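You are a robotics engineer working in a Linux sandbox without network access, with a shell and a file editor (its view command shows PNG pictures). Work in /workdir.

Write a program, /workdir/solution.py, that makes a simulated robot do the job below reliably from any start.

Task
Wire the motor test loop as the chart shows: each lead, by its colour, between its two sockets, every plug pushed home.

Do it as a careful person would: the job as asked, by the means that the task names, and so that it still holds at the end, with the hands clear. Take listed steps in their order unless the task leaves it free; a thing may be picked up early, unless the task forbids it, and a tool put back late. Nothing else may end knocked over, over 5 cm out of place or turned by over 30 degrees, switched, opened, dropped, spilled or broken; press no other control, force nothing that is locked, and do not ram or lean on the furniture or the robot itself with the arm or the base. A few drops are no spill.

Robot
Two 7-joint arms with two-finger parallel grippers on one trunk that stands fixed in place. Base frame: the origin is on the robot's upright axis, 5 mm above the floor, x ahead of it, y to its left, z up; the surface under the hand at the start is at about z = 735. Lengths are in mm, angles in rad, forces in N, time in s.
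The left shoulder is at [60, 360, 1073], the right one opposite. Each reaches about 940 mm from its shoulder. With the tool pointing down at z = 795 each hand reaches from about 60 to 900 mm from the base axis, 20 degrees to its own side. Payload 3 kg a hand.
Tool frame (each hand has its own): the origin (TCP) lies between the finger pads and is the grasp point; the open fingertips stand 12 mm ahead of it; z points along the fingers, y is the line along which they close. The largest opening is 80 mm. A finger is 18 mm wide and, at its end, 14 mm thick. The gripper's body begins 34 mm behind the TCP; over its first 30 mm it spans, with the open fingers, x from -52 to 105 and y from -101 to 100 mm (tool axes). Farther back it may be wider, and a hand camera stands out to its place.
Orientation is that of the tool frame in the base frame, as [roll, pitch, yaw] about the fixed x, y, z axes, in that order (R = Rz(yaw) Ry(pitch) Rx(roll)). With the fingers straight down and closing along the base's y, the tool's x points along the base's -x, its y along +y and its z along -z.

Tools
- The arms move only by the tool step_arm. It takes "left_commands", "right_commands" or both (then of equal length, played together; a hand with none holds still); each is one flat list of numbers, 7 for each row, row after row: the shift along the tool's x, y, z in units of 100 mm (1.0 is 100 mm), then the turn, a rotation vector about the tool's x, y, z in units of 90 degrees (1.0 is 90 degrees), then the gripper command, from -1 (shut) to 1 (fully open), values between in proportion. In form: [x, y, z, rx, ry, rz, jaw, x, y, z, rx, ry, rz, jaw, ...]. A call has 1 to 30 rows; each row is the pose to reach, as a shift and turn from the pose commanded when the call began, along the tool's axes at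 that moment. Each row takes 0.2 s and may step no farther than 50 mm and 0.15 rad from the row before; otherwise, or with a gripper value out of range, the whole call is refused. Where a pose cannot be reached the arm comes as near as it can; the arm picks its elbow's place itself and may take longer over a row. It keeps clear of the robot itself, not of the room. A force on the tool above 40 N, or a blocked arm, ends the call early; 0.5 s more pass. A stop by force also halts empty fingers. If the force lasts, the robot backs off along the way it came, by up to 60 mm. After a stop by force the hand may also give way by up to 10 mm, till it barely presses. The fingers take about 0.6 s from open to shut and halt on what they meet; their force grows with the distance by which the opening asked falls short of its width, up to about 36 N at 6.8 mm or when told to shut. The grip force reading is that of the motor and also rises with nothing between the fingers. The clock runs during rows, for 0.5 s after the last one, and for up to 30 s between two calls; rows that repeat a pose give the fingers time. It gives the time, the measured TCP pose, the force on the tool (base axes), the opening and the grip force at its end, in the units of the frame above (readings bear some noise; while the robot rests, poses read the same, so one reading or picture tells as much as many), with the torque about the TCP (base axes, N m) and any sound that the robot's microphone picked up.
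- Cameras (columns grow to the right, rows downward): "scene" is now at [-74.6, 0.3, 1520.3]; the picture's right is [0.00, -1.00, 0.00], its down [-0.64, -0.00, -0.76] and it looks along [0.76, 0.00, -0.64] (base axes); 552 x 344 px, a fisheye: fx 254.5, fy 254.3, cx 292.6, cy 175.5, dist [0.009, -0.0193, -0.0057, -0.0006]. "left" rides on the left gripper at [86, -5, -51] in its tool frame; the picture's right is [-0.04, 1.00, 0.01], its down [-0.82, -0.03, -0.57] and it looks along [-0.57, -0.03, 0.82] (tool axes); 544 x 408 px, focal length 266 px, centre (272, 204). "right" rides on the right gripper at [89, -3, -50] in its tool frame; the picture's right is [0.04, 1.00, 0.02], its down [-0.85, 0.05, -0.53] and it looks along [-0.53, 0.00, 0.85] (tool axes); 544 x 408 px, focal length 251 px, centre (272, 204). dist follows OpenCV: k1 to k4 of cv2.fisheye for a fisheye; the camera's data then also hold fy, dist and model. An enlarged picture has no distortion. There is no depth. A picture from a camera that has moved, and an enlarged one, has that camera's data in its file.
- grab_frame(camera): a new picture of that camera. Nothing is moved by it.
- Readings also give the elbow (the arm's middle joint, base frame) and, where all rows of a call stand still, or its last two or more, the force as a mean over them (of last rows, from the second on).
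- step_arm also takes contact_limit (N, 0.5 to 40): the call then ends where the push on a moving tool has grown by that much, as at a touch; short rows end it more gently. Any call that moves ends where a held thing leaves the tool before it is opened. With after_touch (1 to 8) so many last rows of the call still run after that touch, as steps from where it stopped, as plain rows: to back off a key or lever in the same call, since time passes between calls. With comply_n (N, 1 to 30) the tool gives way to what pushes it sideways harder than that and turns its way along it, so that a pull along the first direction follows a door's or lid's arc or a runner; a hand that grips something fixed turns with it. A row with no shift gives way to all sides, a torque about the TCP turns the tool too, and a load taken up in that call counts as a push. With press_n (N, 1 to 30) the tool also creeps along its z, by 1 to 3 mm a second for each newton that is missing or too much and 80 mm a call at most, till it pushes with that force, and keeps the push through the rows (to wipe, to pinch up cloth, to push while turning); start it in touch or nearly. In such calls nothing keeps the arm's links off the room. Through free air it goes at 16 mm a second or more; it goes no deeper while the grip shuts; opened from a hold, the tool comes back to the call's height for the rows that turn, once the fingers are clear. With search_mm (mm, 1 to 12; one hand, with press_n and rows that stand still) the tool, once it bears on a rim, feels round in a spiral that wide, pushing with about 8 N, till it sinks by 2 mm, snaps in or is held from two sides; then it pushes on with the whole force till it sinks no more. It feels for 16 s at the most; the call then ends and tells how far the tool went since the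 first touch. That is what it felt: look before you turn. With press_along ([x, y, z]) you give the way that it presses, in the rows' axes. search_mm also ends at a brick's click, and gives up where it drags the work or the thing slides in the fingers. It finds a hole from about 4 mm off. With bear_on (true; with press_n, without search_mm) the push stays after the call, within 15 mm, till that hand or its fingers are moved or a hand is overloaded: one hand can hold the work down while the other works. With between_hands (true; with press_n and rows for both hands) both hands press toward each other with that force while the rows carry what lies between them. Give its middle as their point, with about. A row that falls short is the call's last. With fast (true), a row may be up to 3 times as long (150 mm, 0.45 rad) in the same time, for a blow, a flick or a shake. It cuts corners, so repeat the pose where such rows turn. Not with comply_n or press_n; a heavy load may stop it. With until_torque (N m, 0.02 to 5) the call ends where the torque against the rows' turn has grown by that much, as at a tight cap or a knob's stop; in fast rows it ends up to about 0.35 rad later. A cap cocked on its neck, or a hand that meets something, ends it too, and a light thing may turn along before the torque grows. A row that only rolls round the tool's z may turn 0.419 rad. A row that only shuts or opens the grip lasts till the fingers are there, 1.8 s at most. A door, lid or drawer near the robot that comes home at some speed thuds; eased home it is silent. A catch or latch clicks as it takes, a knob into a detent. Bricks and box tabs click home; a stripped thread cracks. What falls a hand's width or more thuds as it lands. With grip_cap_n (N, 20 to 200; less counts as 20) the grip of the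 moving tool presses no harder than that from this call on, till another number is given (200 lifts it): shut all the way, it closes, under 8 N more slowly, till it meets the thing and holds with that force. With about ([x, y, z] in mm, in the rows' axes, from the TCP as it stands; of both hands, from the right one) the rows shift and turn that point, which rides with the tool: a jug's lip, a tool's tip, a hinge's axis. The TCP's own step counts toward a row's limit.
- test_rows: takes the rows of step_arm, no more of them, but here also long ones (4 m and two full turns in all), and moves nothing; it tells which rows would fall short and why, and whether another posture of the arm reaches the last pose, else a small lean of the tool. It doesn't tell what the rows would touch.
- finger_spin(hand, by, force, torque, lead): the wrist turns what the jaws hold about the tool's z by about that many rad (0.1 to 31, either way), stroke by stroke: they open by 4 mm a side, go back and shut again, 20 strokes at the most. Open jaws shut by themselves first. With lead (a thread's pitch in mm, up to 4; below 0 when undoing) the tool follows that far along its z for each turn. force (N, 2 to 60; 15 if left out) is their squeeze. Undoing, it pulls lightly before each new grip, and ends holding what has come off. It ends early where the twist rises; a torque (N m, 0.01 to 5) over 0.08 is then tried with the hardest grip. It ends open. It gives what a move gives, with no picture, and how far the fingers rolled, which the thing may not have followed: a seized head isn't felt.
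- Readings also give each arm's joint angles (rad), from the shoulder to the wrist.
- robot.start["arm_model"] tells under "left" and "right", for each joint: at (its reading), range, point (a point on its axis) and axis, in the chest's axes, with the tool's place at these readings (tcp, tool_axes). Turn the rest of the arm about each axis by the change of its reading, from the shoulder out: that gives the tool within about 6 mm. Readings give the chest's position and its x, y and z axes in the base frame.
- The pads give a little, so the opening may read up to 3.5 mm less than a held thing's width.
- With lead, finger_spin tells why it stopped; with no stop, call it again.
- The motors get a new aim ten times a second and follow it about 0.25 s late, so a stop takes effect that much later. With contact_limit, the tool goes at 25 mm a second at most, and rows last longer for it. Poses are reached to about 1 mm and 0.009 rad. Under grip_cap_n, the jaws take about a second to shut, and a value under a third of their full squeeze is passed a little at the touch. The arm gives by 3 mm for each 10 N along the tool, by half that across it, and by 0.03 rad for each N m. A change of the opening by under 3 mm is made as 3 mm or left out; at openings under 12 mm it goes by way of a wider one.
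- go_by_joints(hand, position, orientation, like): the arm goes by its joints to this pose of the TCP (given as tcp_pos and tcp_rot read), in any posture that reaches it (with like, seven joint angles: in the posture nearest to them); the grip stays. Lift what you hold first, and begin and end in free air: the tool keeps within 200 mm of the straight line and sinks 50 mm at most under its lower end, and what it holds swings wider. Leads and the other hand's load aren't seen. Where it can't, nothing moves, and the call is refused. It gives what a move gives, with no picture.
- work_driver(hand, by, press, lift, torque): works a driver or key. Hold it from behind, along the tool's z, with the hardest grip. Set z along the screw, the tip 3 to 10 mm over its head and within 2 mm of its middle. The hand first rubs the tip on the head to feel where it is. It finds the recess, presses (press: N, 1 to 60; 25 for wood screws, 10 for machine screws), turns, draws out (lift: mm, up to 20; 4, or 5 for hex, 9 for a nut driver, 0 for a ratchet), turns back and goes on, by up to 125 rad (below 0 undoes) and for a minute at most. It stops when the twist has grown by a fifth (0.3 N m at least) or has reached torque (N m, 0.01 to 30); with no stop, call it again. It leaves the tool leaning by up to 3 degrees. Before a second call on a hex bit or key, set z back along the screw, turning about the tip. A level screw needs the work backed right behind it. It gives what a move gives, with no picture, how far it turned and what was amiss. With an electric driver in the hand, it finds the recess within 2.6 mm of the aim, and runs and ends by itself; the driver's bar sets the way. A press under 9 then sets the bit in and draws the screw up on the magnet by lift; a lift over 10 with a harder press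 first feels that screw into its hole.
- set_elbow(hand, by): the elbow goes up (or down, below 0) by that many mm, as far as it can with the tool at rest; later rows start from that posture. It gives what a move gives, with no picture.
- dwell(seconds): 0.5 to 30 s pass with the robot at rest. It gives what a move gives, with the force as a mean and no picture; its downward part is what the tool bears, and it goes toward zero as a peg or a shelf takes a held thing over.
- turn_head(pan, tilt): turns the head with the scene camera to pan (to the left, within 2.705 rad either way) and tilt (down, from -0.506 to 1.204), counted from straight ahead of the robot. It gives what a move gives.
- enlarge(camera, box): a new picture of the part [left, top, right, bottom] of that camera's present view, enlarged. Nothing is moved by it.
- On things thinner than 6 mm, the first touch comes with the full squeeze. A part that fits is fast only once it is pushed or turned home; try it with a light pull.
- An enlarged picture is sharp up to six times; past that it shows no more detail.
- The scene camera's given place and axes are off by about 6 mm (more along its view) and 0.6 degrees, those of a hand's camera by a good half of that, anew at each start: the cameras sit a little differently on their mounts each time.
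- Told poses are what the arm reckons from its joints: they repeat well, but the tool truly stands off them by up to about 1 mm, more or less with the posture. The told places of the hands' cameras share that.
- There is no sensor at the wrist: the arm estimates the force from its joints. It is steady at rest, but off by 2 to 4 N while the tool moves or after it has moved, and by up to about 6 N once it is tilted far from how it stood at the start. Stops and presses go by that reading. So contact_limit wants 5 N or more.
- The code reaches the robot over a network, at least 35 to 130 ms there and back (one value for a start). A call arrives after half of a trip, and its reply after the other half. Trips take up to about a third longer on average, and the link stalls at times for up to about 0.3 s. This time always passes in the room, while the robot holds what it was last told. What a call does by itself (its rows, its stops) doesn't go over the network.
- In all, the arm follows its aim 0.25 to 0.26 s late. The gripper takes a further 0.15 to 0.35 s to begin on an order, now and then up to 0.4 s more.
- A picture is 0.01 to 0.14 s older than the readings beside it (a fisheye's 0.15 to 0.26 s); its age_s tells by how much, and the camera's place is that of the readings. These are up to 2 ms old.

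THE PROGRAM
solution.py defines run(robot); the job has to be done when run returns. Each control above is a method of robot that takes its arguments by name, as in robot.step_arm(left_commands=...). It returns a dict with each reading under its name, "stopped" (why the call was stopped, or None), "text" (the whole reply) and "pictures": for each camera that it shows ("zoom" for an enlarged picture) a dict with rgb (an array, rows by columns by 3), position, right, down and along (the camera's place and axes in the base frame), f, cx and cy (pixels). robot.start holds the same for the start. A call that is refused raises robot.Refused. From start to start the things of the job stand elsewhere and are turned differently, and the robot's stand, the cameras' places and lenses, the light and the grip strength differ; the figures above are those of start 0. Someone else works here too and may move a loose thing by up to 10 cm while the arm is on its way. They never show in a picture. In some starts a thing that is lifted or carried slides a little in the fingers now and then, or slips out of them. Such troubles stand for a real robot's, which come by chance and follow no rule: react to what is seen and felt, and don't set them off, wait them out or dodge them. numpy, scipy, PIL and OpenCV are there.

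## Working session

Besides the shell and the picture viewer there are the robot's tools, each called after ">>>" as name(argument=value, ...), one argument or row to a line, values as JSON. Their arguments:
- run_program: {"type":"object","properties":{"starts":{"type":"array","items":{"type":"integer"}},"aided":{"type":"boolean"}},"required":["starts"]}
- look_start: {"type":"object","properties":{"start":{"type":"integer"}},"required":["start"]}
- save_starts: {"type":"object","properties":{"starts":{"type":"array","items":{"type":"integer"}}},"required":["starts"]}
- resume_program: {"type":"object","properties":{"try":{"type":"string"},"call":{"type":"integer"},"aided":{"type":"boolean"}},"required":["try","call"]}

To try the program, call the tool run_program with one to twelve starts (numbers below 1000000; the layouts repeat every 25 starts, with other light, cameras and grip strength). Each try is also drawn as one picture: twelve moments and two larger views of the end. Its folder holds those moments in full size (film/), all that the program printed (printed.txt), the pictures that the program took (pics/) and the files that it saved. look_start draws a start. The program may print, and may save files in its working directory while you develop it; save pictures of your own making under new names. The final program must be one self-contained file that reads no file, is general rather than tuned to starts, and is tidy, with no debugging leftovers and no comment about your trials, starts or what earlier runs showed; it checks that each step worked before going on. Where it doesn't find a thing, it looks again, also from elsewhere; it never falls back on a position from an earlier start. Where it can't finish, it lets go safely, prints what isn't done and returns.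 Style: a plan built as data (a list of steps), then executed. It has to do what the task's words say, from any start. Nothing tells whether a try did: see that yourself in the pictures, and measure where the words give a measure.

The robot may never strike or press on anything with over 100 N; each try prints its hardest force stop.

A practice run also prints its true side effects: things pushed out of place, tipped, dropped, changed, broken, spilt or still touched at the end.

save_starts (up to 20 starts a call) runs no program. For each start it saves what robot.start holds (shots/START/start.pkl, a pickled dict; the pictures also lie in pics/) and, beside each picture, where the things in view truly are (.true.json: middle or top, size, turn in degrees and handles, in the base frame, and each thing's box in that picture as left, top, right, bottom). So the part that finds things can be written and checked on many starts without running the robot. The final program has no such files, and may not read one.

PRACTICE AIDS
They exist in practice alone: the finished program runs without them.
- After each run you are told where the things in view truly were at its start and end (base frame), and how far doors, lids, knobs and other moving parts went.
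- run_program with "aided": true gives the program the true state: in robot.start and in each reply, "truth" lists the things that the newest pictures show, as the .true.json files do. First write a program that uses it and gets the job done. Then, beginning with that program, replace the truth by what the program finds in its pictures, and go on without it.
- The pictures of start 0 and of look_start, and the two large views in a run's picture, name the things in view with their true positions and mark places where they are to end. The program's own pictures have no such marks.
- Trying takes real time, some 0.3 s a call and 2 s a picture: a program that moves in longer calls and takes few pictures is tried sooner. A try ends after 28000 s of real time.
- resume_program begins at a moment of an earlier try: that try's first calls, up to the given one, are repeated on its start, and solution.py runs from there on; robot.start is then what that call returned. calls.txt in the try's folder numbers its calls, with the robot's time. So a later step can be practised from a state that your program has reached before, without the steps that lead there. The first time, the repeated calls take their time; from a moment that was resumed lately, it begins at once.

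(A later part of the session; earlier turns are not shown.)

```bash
        bench = self.bench
        views = [self.head.look(bench.world([-130, aside, 0]), 5.2) for aside in (60, -230, 360)]
        corners = bench.world(grid([-420, 75], [-460, 580], [0]))
        if bench.outline is None:
            bench.outline = TableMap(bench, views, corners, 1.0, 3.5).table_outline()
        table = TableMap(bench, views, corners, 1.0, 3.5, self.seated_hulls())
        self.skyline = Skyline(bench, table, self.seated)
        return table

    def seated_hulls(self):
        plug = grid([-BARREL - CONE, 0], [-7, 7], [-7, 7]) @ self.bench.axes
        return [self.bench.sockets[socket] + plug for socket in self.seated]

    def look_pose(self, grasp):
        """A pose above a grasp from which the hand's camera has it in the middle of the picture."""
        arm = grasp.arm
        sight = arm.camera_place + 165 * arm.camera_axes[:, 2]
        pose = replace(grasp.pose, position=grasp.point - grasp.pose.axes @ sight)
        while not self.is_clear(arm, [pose, grasp.pose.at_z(pose.position[2])], LOOK_OPENING):
            pose = pose.shifted(12 * UP)
        return pose

    def look_closely(self, grasp):
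        arm, pose = grasp.arm, self.look_pose(grasp)
        over = max(self.bench.table_z + CLEAR_HEIGHT, pose.position[2])
        detour = [arm.aim.at_z(max(over, arm.aim.position[2])), pose.at_z(over)]
        arm.move(*([] if self.is_clear(arm, [arm.aim, pose], LOOK_OPENING) else detour), pose, opening=LOOK_OPENING)
        hulls = [arm.to_base(finger) for finger in finger_hulls(arm.opening)] + self.seated_hulls()
        corners = grasp.point + grid([-110, 110], [-110, 110], [0])
        return TableMap(self.bench, [arm.look(grasp.point, 1.7)], corners, 0.5, grasp.point[2] - self.bench.table_z, hulls)

    def is_clear(self, arm, poses, opening=24):
        shape = np.vstack([arm.shape(opening), [[28, 0, 30]]])
        path = [poses[0]] + interpolate(poses, 12)
        return self.skyline.clears(np.vstack([pose.position + shape @ pose.axes.T for pose in path]))

    # Handling a lead

    def wire_lead(self, colour, leniency):
        """Get both plugs of one lead home."""
        setbacks = []
        for _ in range(10):
            sockets = self.wiring[colour]
            taken = [socket for socket in sockets if socket in self.seated]
            if len(taken) == 2:
                return
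            anchor = self.bench.sockets[taken[0]] - 45 * along(self.bench.heading) if taken else None
            lead = Lead(colour, [socket for socket in sockets if socket not in taken], anchor, setbacks)
            survey = self.survey()
            planner = Planner(self.bench, survey, self.skyline, lead, leniency)
            transfer = self.first_in_reach(planner.transfers(self.arms, survey.plugs(colour)[:len(lead.open_sockets)]))
            if transfer is None:
                raise Setback(f"the {colour} lead cannot be taken as it lies")
            try:
                transfer = self.confirm(planner, transfer)
                self.carry_out(colour, transfer)
            except Setback as setback:
                print(f"{colour} lead: {setback}; trying again")
                setbacks.append(transfer.grasp)
                self.let_go(transfer.grasp.arm)
        if not all(socket in self.seated for socket in self.wiring[colour]):
            raise Setback(f"the {colour} lead is not connected yet")

    def first_in_reach(self, transfers):
        for transfer in itertools.islice(transfers, 25):
            grasp = transfer.grasp
            if grasp.arm.can_follow([self.look_pose(grasp), grasp.pose, *self.route(transfer), transfer.goal]):
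                return transfer
        return None

    def confirm(self, planner, transfer):
        """Look from the hand and fit the transfer to what lies there now."""
        for _ in range(3):
            planned = transfer.grasp
            table = self.look_closely(planned)
            transfer = self.first_in_reach(planner.revised(transfer, table, table.plugs(planner.lead.colour), self.arms))
            if transfer is None:
                raise Setback("seen from close by, it cannot be taken there")
            if length(transfer.grasp.point - planned.point) < 36:
                return transfer
        raise Setback("it does not lie where it was seen")

    def carry_out(self, colour, transfer):
        grasp, arm = transfer.grasp, transfer.grasp.arm
        held = self.take(grasp)
        arm.move(*self.route(transfer), step=22)
        self.check_hold(grasp)
        if transfer.socket is None:
            self.lay_down(arm, transfer.goal)
        else:
            self.plug_in(arm, colour, transfer.socket, held)

    def take(self, grasp):
        """Feel for the table with the fingers astride the lead, and shut them."""
        arm = grasp.arm
        z = arm.aim.position[2]
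        while not self.is_clear(arm, [arm.aim.at_z(z), grasp.pose.at_z(z)], LOOK_OPENING):
            z += 12
        above = grasp.pose.shifted(14 * UP)
        arm.move(arm.aim.at_z(z), grasp.pose.at_z(z), above.shifted(8 * UP), step=30, opening=grasp.opening)
        arm.move(above, step=3)
        arm.take_measured_as_aim()
        for _ in range(2):
            arm.try_move(grasp.pose.shifted(-4 * UP), step=1.5, contact_limit=6)
            rise = arm.position[2] - grasp.pose.position[2]
            if rise < 2.2:
                break
        if rise > (4.0 if grasp.on_barrel else 2.5):
            raise Setback("a finger came down on something")
        arm.set_opening(0)
        self.check_hold(grasp)
        middle = self.bench.at_height(grasp.point, rise + PLUG_RADIUS)
        held = arm.to_tool([middle + distance * along(grasp.lead_heading) for distance in (grasp.to_front, grasp.to_front + PIN)])
        return held * [1, 0, 1]

    @staticmethod
    def check_hold(grasp):
        least, most = (6.5, 11.5) if grasp.on_barrel else (0.6, 8.0)
        if not least < grasp.arm.opening < most:
            raise Setback(f"the fingers do not hold it (they are {grasp.arm.opening} mm apart)")

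    def route(self, transfer):
        """The way from a grasp to just short of its goal, as low as is safe."""
        grasp, goal = transfer.grasp, transfer.goal
        trail = min(grasp.to_front - GRIP_BEHIND, LONGEST_DANGLE)
        if transfer.socket is not None:
            last = [goal.shifted(-STANDOFF * along(self.bench.heading) + 15 * UP)]
        else:
            ahead = along(goal.heading - grasp.pose.heading + grasp.lead_heading)
            last = [goal.shifted(22 * UP)]
            if 0 < trail < LONGEST_DANGLE:
                last.insert(0, goal.shifted(0.8 * trail * ahead + (trail + 25) * UP))
        z = max(self.bench.table_z + 62, last[0].position[2])
        while not self.is_clear(grasp.arm, [grasp.pose.at_z(z), last[0].at_z(z)]):
            z += 12
        return [grasp.pose.at_z(z), last[0].at_z(z), *last]

    def lay_down(self, arm, pose):
        arm.try_move(pose.shifted(1.5 * UP), step=4, contact_limit=8)
        arm.set_opening(20)
        arm.move(arm.aim.shifted(25 * UP), step=10)

    def let_go(self, arm):
        """Put down whatever the hand still holds, clear of the boxes, and open it."""
        if arm.asked_opening > 0:
            return
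        down = arm.aim.at_z(self.bench.table_z + finger_drop(arm.aim.tilt))
        if arm.opening > 0.5 and arm.position[2] > down.position[2] + 6:
            for _ in range(12):
                if self.bench.local(down.position)[0] < -130 and self.is_clear(arm, [down]):
                    break
                down = down.shifted(-15 * along(self.bench.heading))
            arm.try_move(down.at_z(arm.aim.position[2]), step=15)
            arm.try_move(down.shifted(1.5 * UP), step=4, contact_limit=8)
        arm.set_opening(22)

    # Plugging in

    def plug_in(self, arm, colour, number, held):
        inward = along(self.bench.heading)
        socket = self.sockets_for[arm][number]
        view = arm.look(socket, 2.5)
        seen = find_socket(view, socket, self.bench.heading, number % 2, 6)
        if seen is not None:
            ray = view.rays(view.project(seen))
            socket = view.origin + ray * ((socket - view.origin) @ ray)
        arm.look(arm.to_base(held[0] - (held[1] - held[0]) * 0.8), 2.5)
        front, tip = held
        pose = arm.aim
        home = replace(pose, position=socket + PIN * inward - pose.axes @ tip)
        arm.move(home.shifted(-(PIN + 22) * inward), step=15)
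        arm.move(home.shifted(-(PIN + 12) * inward), step=2.5)
        arm.take_measured_as_aim()
        arm.move(home.shifted(-(PIN + 4) * inward), step=2)
        arm.take_measured_as_aim()
        arm.sounds.clear()
        arm.try_move(home, step=1.5, contact_limit=6)
        arm.press(inward, 27, search_mm=5)
        snapped = any("snap" in sound for sound in arm.sounds)
        short = (home.position - arm.position) @ inward
        if not snapped:
            arm.move(arm.aim.shifted(-30 * inward), step=4)
            raise Setback(f"the plug stopped {short:.1f} mm short of home")
        arm.set_opening(19)
        arm.move(arm.aim.shifted(22 * UP - 6 * inward), step=8)
        arm.move(pose.shifted(12 * UP), step=25)
        arm.look(socket - 18 * inward, 2.5)
        self.seated[number] = colour

    def lead_order(self):
        """The colours that are not done; first those whose plugs lie nearest to the boxes."""
        survey = self.survey()

        def depth(colour):
            return -max((self.bench.local(plug.behind(GRIP_BEHIND))[0] for plug in survey.plugs(colour)[:2]), default=0)

        return sorted(self.unfinished(), key=depth)

    def unfinished(self):
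        return [colour for colour in COLOURS if sum(c == colour for c in self.seated.values()) < 2]


@dataclass(frozen=True)
class Step:
    title: str
    action: object
    arguments: tuple = ()


PREPARATION = [
    Step("clear the view", Job.park),
    Step("find the boxes", Job.find_boxes),
    Step("read the chart", Job.read_chart),
    Step("measure the sockets", Job.measure_sockets),
]
LENIENCIES = (0.0, 0.0, 1.0, 2.0, 3.0)  # one for each round of wiring


def wiring_plan(job, leniency):
    return [Step(f"connect the {colour} lead", Job.wire_lead, (colour, leniency)) for colour in job.lead_order()]


def execute(job, step):
    """Take one step; tells whether it worked."""
    try:
        step.action(job, *step.arguments)
        return True
    except (Setback, job.robot.Refused) as trouble:
        print(f"Could not {step.title}: {trouble}")
        for arm in job.arms:
            job.let_go(arm)
        return False


def run(robot):
    job = Job(robot)
    if all(execute(job, step) for step in PREPARATION):
        for leniency in LENIENCIES:
            if job.unfinished():
                for step in wiring_plan(job, leniency):
                    execute(job, step)
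    execute(job, Step("take the hands away", Job.park))
    left_over = job.unfinished()
    print(f"Not done: the {', '.join(left_over)} lead(s)." if left_over else "All leads are connected.")
E
cat > dev/hooks.py <<'E'


# ---- development hooks
import pickle, time, traceback
_log={};_out=open('trace.txt','w');_T0=time.time();_S={'n':0,'truth':None,'clock':0,'ctx':'','pic':0}
_print=print
np.set_printoptions(precision=1,suppress=True,linewidth=200)
def note(*a): _print('%3d %4.0f'%(_S['n'],_S['clock']),*a,file=_out,flush=True)
def print(*a): note('PRINT',*a); _print(*a)
class _R:
    def __init__(s,r): s.r=r; s.start=r.start; s.Refused=r.Refused
    def __getattr__(s,name):
        def f(**kw):
            _S['n']+=1
            try: r=getattr(s.r,name)(**kw)
            except s.Refused as e: note('REFUSED',name,e); raise
            _S['truth']=r.get('truth'); _S['clock']=r.get('clock',_S['clock'])
            if name=='test_rows' and 'short' in r['text']: note('  test',r['text'][:130])
            if name=='step_arm':
                h='left' if 'left_commands' in kw else 'right'
                ex={k:v for k,v in r.items() if not k.startswith(('left_','right_','chest','head ','truth','pictures','text','clock','stopped','left joints','right joints'))}
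                st=r['stopped'] or ''
                if ex or (st and 'as was asked' not in st): note('  reply',st[15:110],ex,r[h+'_wrist_force'],r[h+'_opening'])
            for c,p in r['pictures'].items():
                _S['pic']+=1; j=_S.get('job'); cam=kw.get('camera')
                arm=[a for a in j.arms if a.name==cam] if j else []
                _log[_S['pic']]=dict({k:v for k,v in p.items() if k!='rgb'},file='%03d_%s.png'%(_S['pic'],c),cam=cam,ctx=_S['ctx'],truth=r.get('truth'),call=_S['n'],
                    **(dict(pose=(arm[0].position,arm[0].axes),opening=arm[0].opening,shift=arm[0].camera_shift) if arm else {}))
            return r
        return f
def _wrap(cls,name,pre=None,post=None):
    if not hasattr(cls,name): return
    o=getattr(cls,name)
    def f(s,*a,**k):
        c=_S['ctx'];_S['ctx']=name
        if pre: pre(s,*a)
        try: r=o(s,*a,**k)
        finally: _S['ctx']=c
        if post: post(s,r,*a)
        return r
    setattr(cls,name,f)
def _tp(j,colour): return [j.bench.local(o['centre']).round().astype(int).tolist()+[o['tilt']] for o in _S['truth'] or [] if o['name']==colour+' plug']
def _tr(j,t):
    if t is None: return 'none'
    g=t.grasp;b=j.bench;D=lambda a:int(round(np.degrees(a)))
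    return '%s at %s lead %d hand %d tilt %d op %d front %.0f cost %.1f -> %s'%(g.arm.name,b.local(g.point)[:2].round(),D(wrap(g.lead_heading-b.heading)),D(g.pose.heading-b.heading),D(g.pose.tilt),g.opening,g.to_front,g.cost,
        'socket %d'%t.socket if t.socket is not None else 'lay %s %d'%(b.local(t.goal.position)[:2].round(),D(wrap(t.goal.heading-g.pose.heading+g.lead_heading-b.heading))))
_PAL=np.array([(0,0,255),(0,230,255),(0,200,0),(255,80,0),(0,0,0),(170,170,170),(255,255,255),(90,60,90)],np.uint8)
def _map(j,m,*a):
    im=_PAL[m.labels]; im[m.bulky]=(200,200,120); cv2.imwrite('map%03d.png'%_S['pic'],im[::-1,::-1]); _log['seated',_S['pic']]=dict(j.seated)
def _ms(j,r):
    note('sockets',j.bench.origin,round(np.degrees(j.bench.heading),1),'head',j.head.shift,np.degrees(j.head.turn),[a.camera_shift for a in j.arms],'true table',[o['foot_top_z'][0] for o in _S['truth'] or [] if 'plug' in o['name']][:2])
    for a in j.arms: note('  own',a.name,*j.bench.local(j.sockets_for[a]).T)
_wrap(Job,'__init__',None,lambda j,r,*a:_S.update(job=j))
_wrap(Job,'measure_sockets',None,_ms)
_wrap(Job,'read_chart',None,lambda j,r:note(j.wiring))
_wrap(Job,'survey',None,_map);_wrap(Job,'look_closely',None,_map)
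_wrap(Job,'wire_lead',lambda j,c,l:(note('=== lead',c,l),_S.update(col=c)))
_wrap(Planner,'transfers',lambda p,arms,plugs:note('survey p%d'%_S['pic'],[(p.bench.local(q.behind(11))[:2].round().astype(int).tolist(),int(np.degrees(wrap(q.heading-p.bench.heading))),round(float(q.score),2)) for q in plugs],_tp(p,p.lead.colour)))
_wrap(Job,'confirm',lambda j,p,t:note(' plan',_tr(j,t)),lambda j,r,p,t:note(' do p%d'%_S['pic'],_tr(j,r)))
_wrap(Job,'take',None,lambda j,r,g:note('  took rise %.1f op %.1f grip %.0f'%(g.arm.position[2]-g.pose.position[2],g.arm.opening,g.arm.reply[g.arm.name+'_grip_force']),g.arm.force))
_wrap(Job,'plug_in',None,lambda j,r,arm,c,*a:note('  plugged p%d'%_S['pic'],_tp(j,c)))
_wrap(Arm,'press',lambda a,*k:note('  press from',_S['job'].bench.local(a.position),a.force),lambda a,*k:note('  press to',_S['job'].bench.local(a.position)))
_run=run
def run(robot):
    try: _run(_R(robot))
    except Exception: note(traceback.format_exc()); raise
    finally:
        j=_S.get('job'); note('real time %.0f'%(time.time()-_T0))
        if j and j.bench: _log['job']=dict(sockets=j.bench.sockets,origin=j.bench.origin,outline=j.bench.outline,head=(j.head.shift,j.head.turn))
        pickle.dump(_log,open('log.pkl','wb'))
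E
cat > dev/build.sh <<'E'
#!/bin/bash
cd /workdir; if [ "$1" = final ]; then cat src/*.py > solution.py; else cat src/*.py dev/hooks.py "$@" > solution.py; fi; python3 -m py_compile solution.py && wc -l solution.py
E
chmod +x dev/build.sh; dev/build.sh; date
```

```text
1428 solution.py
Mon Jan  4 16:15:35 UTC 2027
```

>>> run_program(
  starts=[0],
  aided=true,
)

```text
start 0: the program ran to its end; ended at 117 s after 101 calls; force stops 0; side effects: none; picture: runs/012_start0/film.png
truly, at the start (base frame, mm): red test lead middle [628.0, -26.0, 738.0]; red plug middle [672.0, 196.0, 741.0], turned -31.0 degrees; red plug middle [633.0, -252.0, 741.0], turned 165.0 degrees; yellow test lead middle [595.0, 81.0, 739.0]; yellow plug middle [668.0, 297.0, 741.0], turned -3.0 degrees; yellow plug middle [531.0, -109.0, 741.0], turned 136.0 degrees; green test lead middle [740.0, 32.0, 739.0]; green plug middle [799.0, 247.0, 741.0], turned 150.0 degrees; green plug middle [739.0, -190.0, 741.0], turned 137.0 degrees; blue test lead middle [584.0, 27.0, 738.0]; blue plug middle [560.0, 270.0, 741.0], turned 7.0 degrees; blue plug middle [608.0, -215.0, 741.0], turned 13.0 degrees; black test lead middle [706.0, 5.0, 738.0]; black plug middle [766.0, 237.0, 741.0], turned -15.0 degrees; black plug middle [727.0, -225.0, 741.0], turned -140.0 degrees; orange fuse link middle [705.0, 452.0, 749.0], turned -154.0 degrees
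truly, at the end (base frame, mm): red test lead middle [628.0, -26.0, 738.0]; red plug middle [633.0, -252.0, 741.0], turned 165.0 degrees; yellow test lead middle [595.0, 81.0, 739.0]; yellow plug middle [531.0, -109.0, 741.0], turned 136.0 degrees; green test lead middle [740.0, 32.0, 739.0]; green plug middle [739.0, -190.0, 741.0], turned 137.0 degrees; blue test lead middle [584.0, 27.0, 738.0]; blue plug middle [608.0, -215.0, 741.0], turned 13.0 degrees; black test lead middle [706.0, 5.0, 738.0]; black plug middle [727.0, -225.0, 741.0], turned -140.0 degrees; orange fuse link middle [705.0, 452.0, 749.0], turned -154.0 degrees; brown spares box lid flap middle [629.0, -617.0, 737.0], turned to 0.0 degrees (shut 90.0, open 0.0); black dimmer knob middle [746.0, 499.0, 744.0], turned -74.0 degrees; brown spares box left lid wing middle [520.0, -695.0, 737.0], turned to 0.0 degrees (shut 90.0, open 0.0); cream outlet module middle [765.0, 560.0, 754.0], turned -110.0 degrees; brown spares box lid middle [620.0, -708.0, 737.0], turned to 0.0 degrees (shut 90.0, open 0.0)
truly, parts that move: brown spares box lid flap turns from 90 (shut) to 0 (open) degrees: 0 at the start, 0 to 0 on the way, 0 at the end; brown spares box left lid wing turns from 90 (shut) to 0 (open) degrees: 0 at the start, 0 to 0 on the way, 0 at the end; brown spares box lid turns from 90 (shut) to 0 (open) degrees: 0 at the start, 0 to 0 on the way, 0 at the end; brown spares box right lid wing turns from 90 (shut) to 0 (open) degrees: 0 at the start, 0 to 0 on the way, 0 at the end
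Could not measure the sockets: not all sockets can be measured
Not done: the red, yellow, green, blue, black lead(s).
```

```bash
cd /workdir; d=$(ls -d runs/* | tail -1); cut -c1-230 $d/trace.txt | head -120
```

```text
101  117 PRINT Could not measure the sockets: not all sockets can be measured
101  117 PRINT Not done: the red, yellow, green, blue, black lead(s).
101  117 real time 78
```

```bash
cd /workdir && wc -l src/*.py dev/hooks.py && cat src/a_head.py src/b_view.py
```

```text
   82 src/a_head.py
  165 src/b_view.py
  258 src/c_map.py
  252 src/d_arm.py
  251 src/e_plan.py
  349 src/f_job.py
   71 dev/hooks.py
 1428 total
"""Wire the motor test loop: every lead goes between the two sockets that the chart gives its colour.

Lengths are in mm and angles in rad, in the robot's base frame unless said otherwise.
"""
import itertools
from dataclasses import dataclass, replace

import cv2
import numpy as np
from scipy import ndimage, optimize, sparse
from scipy.sparse import csgraph
from scipy.spatial.transform import Rotation

UP = np.array([0.0, 0.0, 1.0])
COLOURS = ("red", "yellow", "green", "blue", "black")
TABLE, OTHER, UNSEEN = 5, 6, 7  # labels of a map; those below are the indices of COLOURS

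# A plug, measured along its axis from the barrel's front face.
PIN, BARREL, CONE = 14.0, 28.0, 8.0
PLUG_RADIUS, CORD_RADIUS = 5.5, 2.0

# The boxes, whose front faces carry a black and a red socket each.
BOXES = 5
SOCKET_RADIUS, SOCKET_HEIGHT = 10.6, 33.5
BOX_WIDTH, BOX_DEPTH, BOX_HEIGHT, BOX_FITTING_HEIGHT = 102.0, 66.0, 76.0, 116.0
ROUGH_TABLE_Z = 740.0  # only aims the first pictures


class Setback(Exception):
    """A step did not work."""


def along(heading):
    """Level unit vector(s) for heading(s) about the upright axis."""
    heading = np.asarray(heading, float)
    return np.stack([np.cos(heading), np.sin(heading), np.zeros_like(heading)], -1)


def across(heading):
    """Level unit vector(s) to the left of the heading(s)."""
    return along(np.asarray(heading) + np.pi / 2)


def heading_of(vector):
    return np.arctan2(vector[..., 1], vector[..., 0])


def wrap(angle):
    return (angle + np.pi) % (2 * np.pi) - np.pi


def length(vectors):
    return np.linalg.norm(vectors, axis=-1)


def grid(*axes):
    """All combinations of the given values, one to a row."""
    return np.stack(np.meshgrid(*axes, indexing="ij"), -1).reshape(-1, len(axes)).astype(float)


def blur(image, sigma):
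    return cv2.GaussianBlur(np.asarray(image, np.float32), (0, 0), sigma)


def disc(radius):
    reach = np.arange(-int(radius), int(radius) + 1)
    return (np.hypot(*np.meshgrid(reach, reach)) <= radius).astype(np.uint8)


def grow(mask, radius):
    return cv2.dilate(mask.astype(np.uint8), disc(radius)) > 0


def shrink(mask, radius):
    return cv2.erode(mask.astype(np.uint8), disc(radius)) > 0


def pick_pixels(image, pixels):
    """Values of a one-channel image at (column, row) positions."""
    return ndimage.map_coordinates(image, [pixels[..., 1], pixels[..., 0]], order=1, mode="nearest")


# ---------------------------------------------------------------- pictures

class View:
    """A pinhole picture; shift and turn, in the camera's axes, correct its told place."""

    def __init__(self, picture, shift=(0, 0, 0), turn=(0, 0, 0)):
        axes = np.column_stack([picture[name] for name in ("right", "down", "along")])
        self.picture = picture
        self.rgb = np.asarray(picture["rgb"], np.float32)
        self.logs = np.log(self.rgb + 12)
        self.origin = np.asarray(picture["position"], float) + axes @ np.asarray(shift, float)
        self.axes = axes @ Rotation.from_rotvec(turn).as_matrix()
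        self.focal = picture["f"]
        self.centre = np.array([picture["cx"], picture["cy"]]) - 0.5
        self.size = np.array(self.rgb.shape[1::-1])

    def project(self, points):
        local = (np.asarray(points) - self.origin) @ self.axes
        return self.centre + self.focal * local[..., :2] / np.maximum(local[..., 2:], 1.0)

    def shows(self, points, margin=1):
        pixels = self.project(points)
        return ((pixels >= margin) & (pixels <= self.size - 1 - margin)).all(-1)

    def pixels_per_mm(self, point):
        return self.focal / ((point - self.origin) @ self.axes[:, 2])

    def rays(self, pixels):
        flat = (np.asarray(pixels) - self.centre) / self.focal
        rays = flat @ self.axes[:, :2].T + self.axes[:, 2]
        return rays / length(rays)[..., None]

    def on_plane(self, pixels, point, normal=UP):
        rays = self.rays(pixels)
        return self.origin + rays * ((point - self.origin) @ normal / (rays @ normal))[..., None]

    def resample(self, points):
        """The picture's colours at a two-dimensional array of points."""
        pixels = np.clip(self.project(points), -9, 9999).astype(np.float32)
        return cv2.remap(self.rgb, pixels, None, cv2.INTER_LINEAR, borderMode=cv2.BORDER_REPLICATE)


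def meet(origins, points):
    """The point nearest to the sight lines from origins through points, and the widest miss."""
    rays = np.subtract(points, origins)
    rays /= length(rays)[:, None]
    squash = np.eye(3) - rays[:, :, None] * rays[:, None, :]
    point = np.linalg.solve(squash.sum(0), np.einsum("nij,nj->i", squash, origins))
    return point, length(np.einsum("nij,nj->ni", squash, point - np.asarray(origins))).max()


def spot_contrast(image, radius):
    """How much round spots stand out from what lies to their left, to their right and above."""
    smooth = blur(image, 0.4 * radius)
    gap = int(round(1.7 * radius))
    around = [np.roll(smooth, shift, axis) for shift, axis in ((gap, 1), (-gap, 1), (gap, 0))]
    return smooth - np.max(around, axis=0)


def find_terminals(view, near, radius, pitches, gap):
    """Pixels of a level row of five pairs of a black and a red spot, from the left; else None.

    The row lies about as high and as far off as the point near. pitches bounds the step from
    pair to pair, and gap is the share of that step between the two spots of a pair.
    """
    size = radius * view.pixels_per_mm(near)
    red = spot_contrast(view.logs[..., 0] - view.logs[..., 1], size)
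    dark = spot_contrast(-view.logs.max(-1), size)
    spots = []
    for contrast in (dark, red):
        rows, columns = np.nonzero((contrast == ndimage.maximum_filter(contrast, int(3 * size)))
                                   & (contrast > 0.08))
        best = np.argsort(-contrast[rows, columns])[:150]
        pixels = np.column_stack([columns, rows])[best].astype(float)
        if len(pixels) < BOXES:
            return None
        spots.append((pixels, view.on_plane(pixels, near), contrast[rows, columns][best]))
    best_score, best_row = 0.0, None
    for first, last in itertools.permutations(spots[1][1][:60], 2):
        step = (last - first) / (BOXES - 1)
        pitch = length(step)
        if not pitches[0] < pitch < pitches[1] or step[1] > -0.75 * pitch:
            continue
        row, score, hits = np.zeros((2 * BOXES, 2)), 0.0, 0
        for side, (pixels, points, strength) in enumerate(spots):
            wanted = view.project(first + np.outer(np.arange(BOXES) - gap * (1 - side), step))
            misses = length(wanted[:, None] - pixels)
            nearest, hit = misses.argmin(1), misses.min(1) < 0.8 * size
            row[side::2] = np.where(hit[:, None], pixels[nearest], wanted)
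            score += np.minimum(strength[nearest], 0.6)[hit].sum()
            hits += hit.sum()
        if hits >= 2 * BOXES - 1 and score > best_score:
            best_score, best_row = score, row
    return best_row


def read_wiring(view, terminals):
    """For each colour, the two terminals of the chart from which its line hangs; else None."""
    ideal = np.array([[1.1, -0.1], [0.15, -1.2], [-0.7, -0.55], [-0.45, 0.6], [0.0, 0.0]])
    spacing = length(terminals[1::2] - terminals[::2]).mean()
    ink = blur(view.logs.min(-1), 0.6)
    slants = grid(np.linspace(-0.5, 0.5, 41), [1.0])
    found = []
    for terminal in terminals:
        tracks = terminal + slants[:, None] * spacing * np.linspace(0.45, 1.2, 12)[:, None]
        track = tracks[pick_pixels(ink, tracks[:, 5:]).mean(1).argmin()]
        found.append([np.median(pick_pixels(view.logs[..., c], track)) for c in range(3)])
    found = np.array(found)
    cost = length((found[:, [0, 2]] - found[:, [1]])[:, None] - ideal)
    colour_of = optimize.linear_sum_assignment(np.repeat(cost, 2, axis=1))[1] // 2
    if (colour_of != cost.argmin(1)).sum() > 1:
        return None
    return {colour: np.flatnonzero(colour_of == i).tolist() for i, colour in enumerate(COLOURS)}


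def find_socket(view, guess, heading, is_red, reach):
    """The middle of a socket's disc within reach of guess, by its light rim; else None.

    The sight line to it is exact; its distance is rough.
    """
    angles = np.arange(28) * np.pi / 14
    spokes = np.outer(np.cos(angles), across(heading)) + np.outer(np.sin(angles), UP)
    warmth = view.logs[..., 0] - view.logs[..., 1]
    scale = view.pixels_per_mm(guess)
    centre = guess
    for step, count, stretch in ((1.0, reach, 0.05), (0.3, 5, 0.012), (0.08, 5, 0.004)):
        offsets = grid(*[np.arange(-count, count + 1) * step] * 2, [0])
        tries = view.origin + (centre + offsets - view.origin) * (1 + stretch * np.arange(-3, 4))[:, None, None]
        tries = tries.reshape(-1, 1, 3)
        light = blur(view.logs[..., 1], max(0.6, 0.4 * step * scale))
        gap = max(0.7 * step, 0.8 / scale)
        outside, inside = (pick_pixels(light, view.project(tries + spokes * (SOCKET_RADIUS + side * gap)))
                           for side in (1, -1))
        red = pick_pixels(warmth, view.project(tries + spokes[::4] * 7)).mean(1) > 0.55
        scores = np.tanh((outside - inside) / 0.4).mean(1) * (red == is_red)
        centre = tries[scores.argmax(), 0]
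    whole = view.shows(centre + spokes * (SOCKET_RADIUS + 1)).all()
    return centre if whole and scores.max() > 0.6 else None


def finger_shift(view, position, rotation, opening):
    """The shift of a hand's camera, in its own axes, that puts the pads where they are seen."""
    dark, light = [], []
    for side in (-1, 1):
        for z in np.linspace(-3.5, 8.5, 12):
            dark.append([8.8, side * (opening / 2 + 8.45), z])
            light.append([8.8, side * (opening / 2 + 10.45), z])
        for y in side * (opening / 2 + np.linspace(1, 7, 6)):
            dark += [[8.8, y, 8.7], [-8.8, y, -4.0]]
            light += [[8.8, y, 11.2], [-8.8, y, -6.8]]
    edges = position + np.add(dark, light) / 2 @ rotation.T
    outward = np.subtract(light, dark) / 2 @ rotation.T
    brightness = view.logs.mean(-1)
    shift = np.zeros(3)
    for step, count in ((1.0, 12), (0.4, 4), (0.1, 6)):
        smooth = blur(brightness, max(0.8, 0.4 * step * view.pixels_per_mm(position)))
        shifts = shift + grid(*[np.arange(-count, count + 1) * step] * 3)
        moved = edges - (shifts @ view.axes.T)[:, None]
        gap = outward * max(step, 0.25)
        rise = pick_pixels(smooth, view.project(moved + gap)) - pick_pixels(smooth, view.project(moved - gap))
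        scores = np.tanh(rise).mean(1)
        shift = shifts[scores.argmax()]
    return shift if scores.max() > 0.3 else None
```

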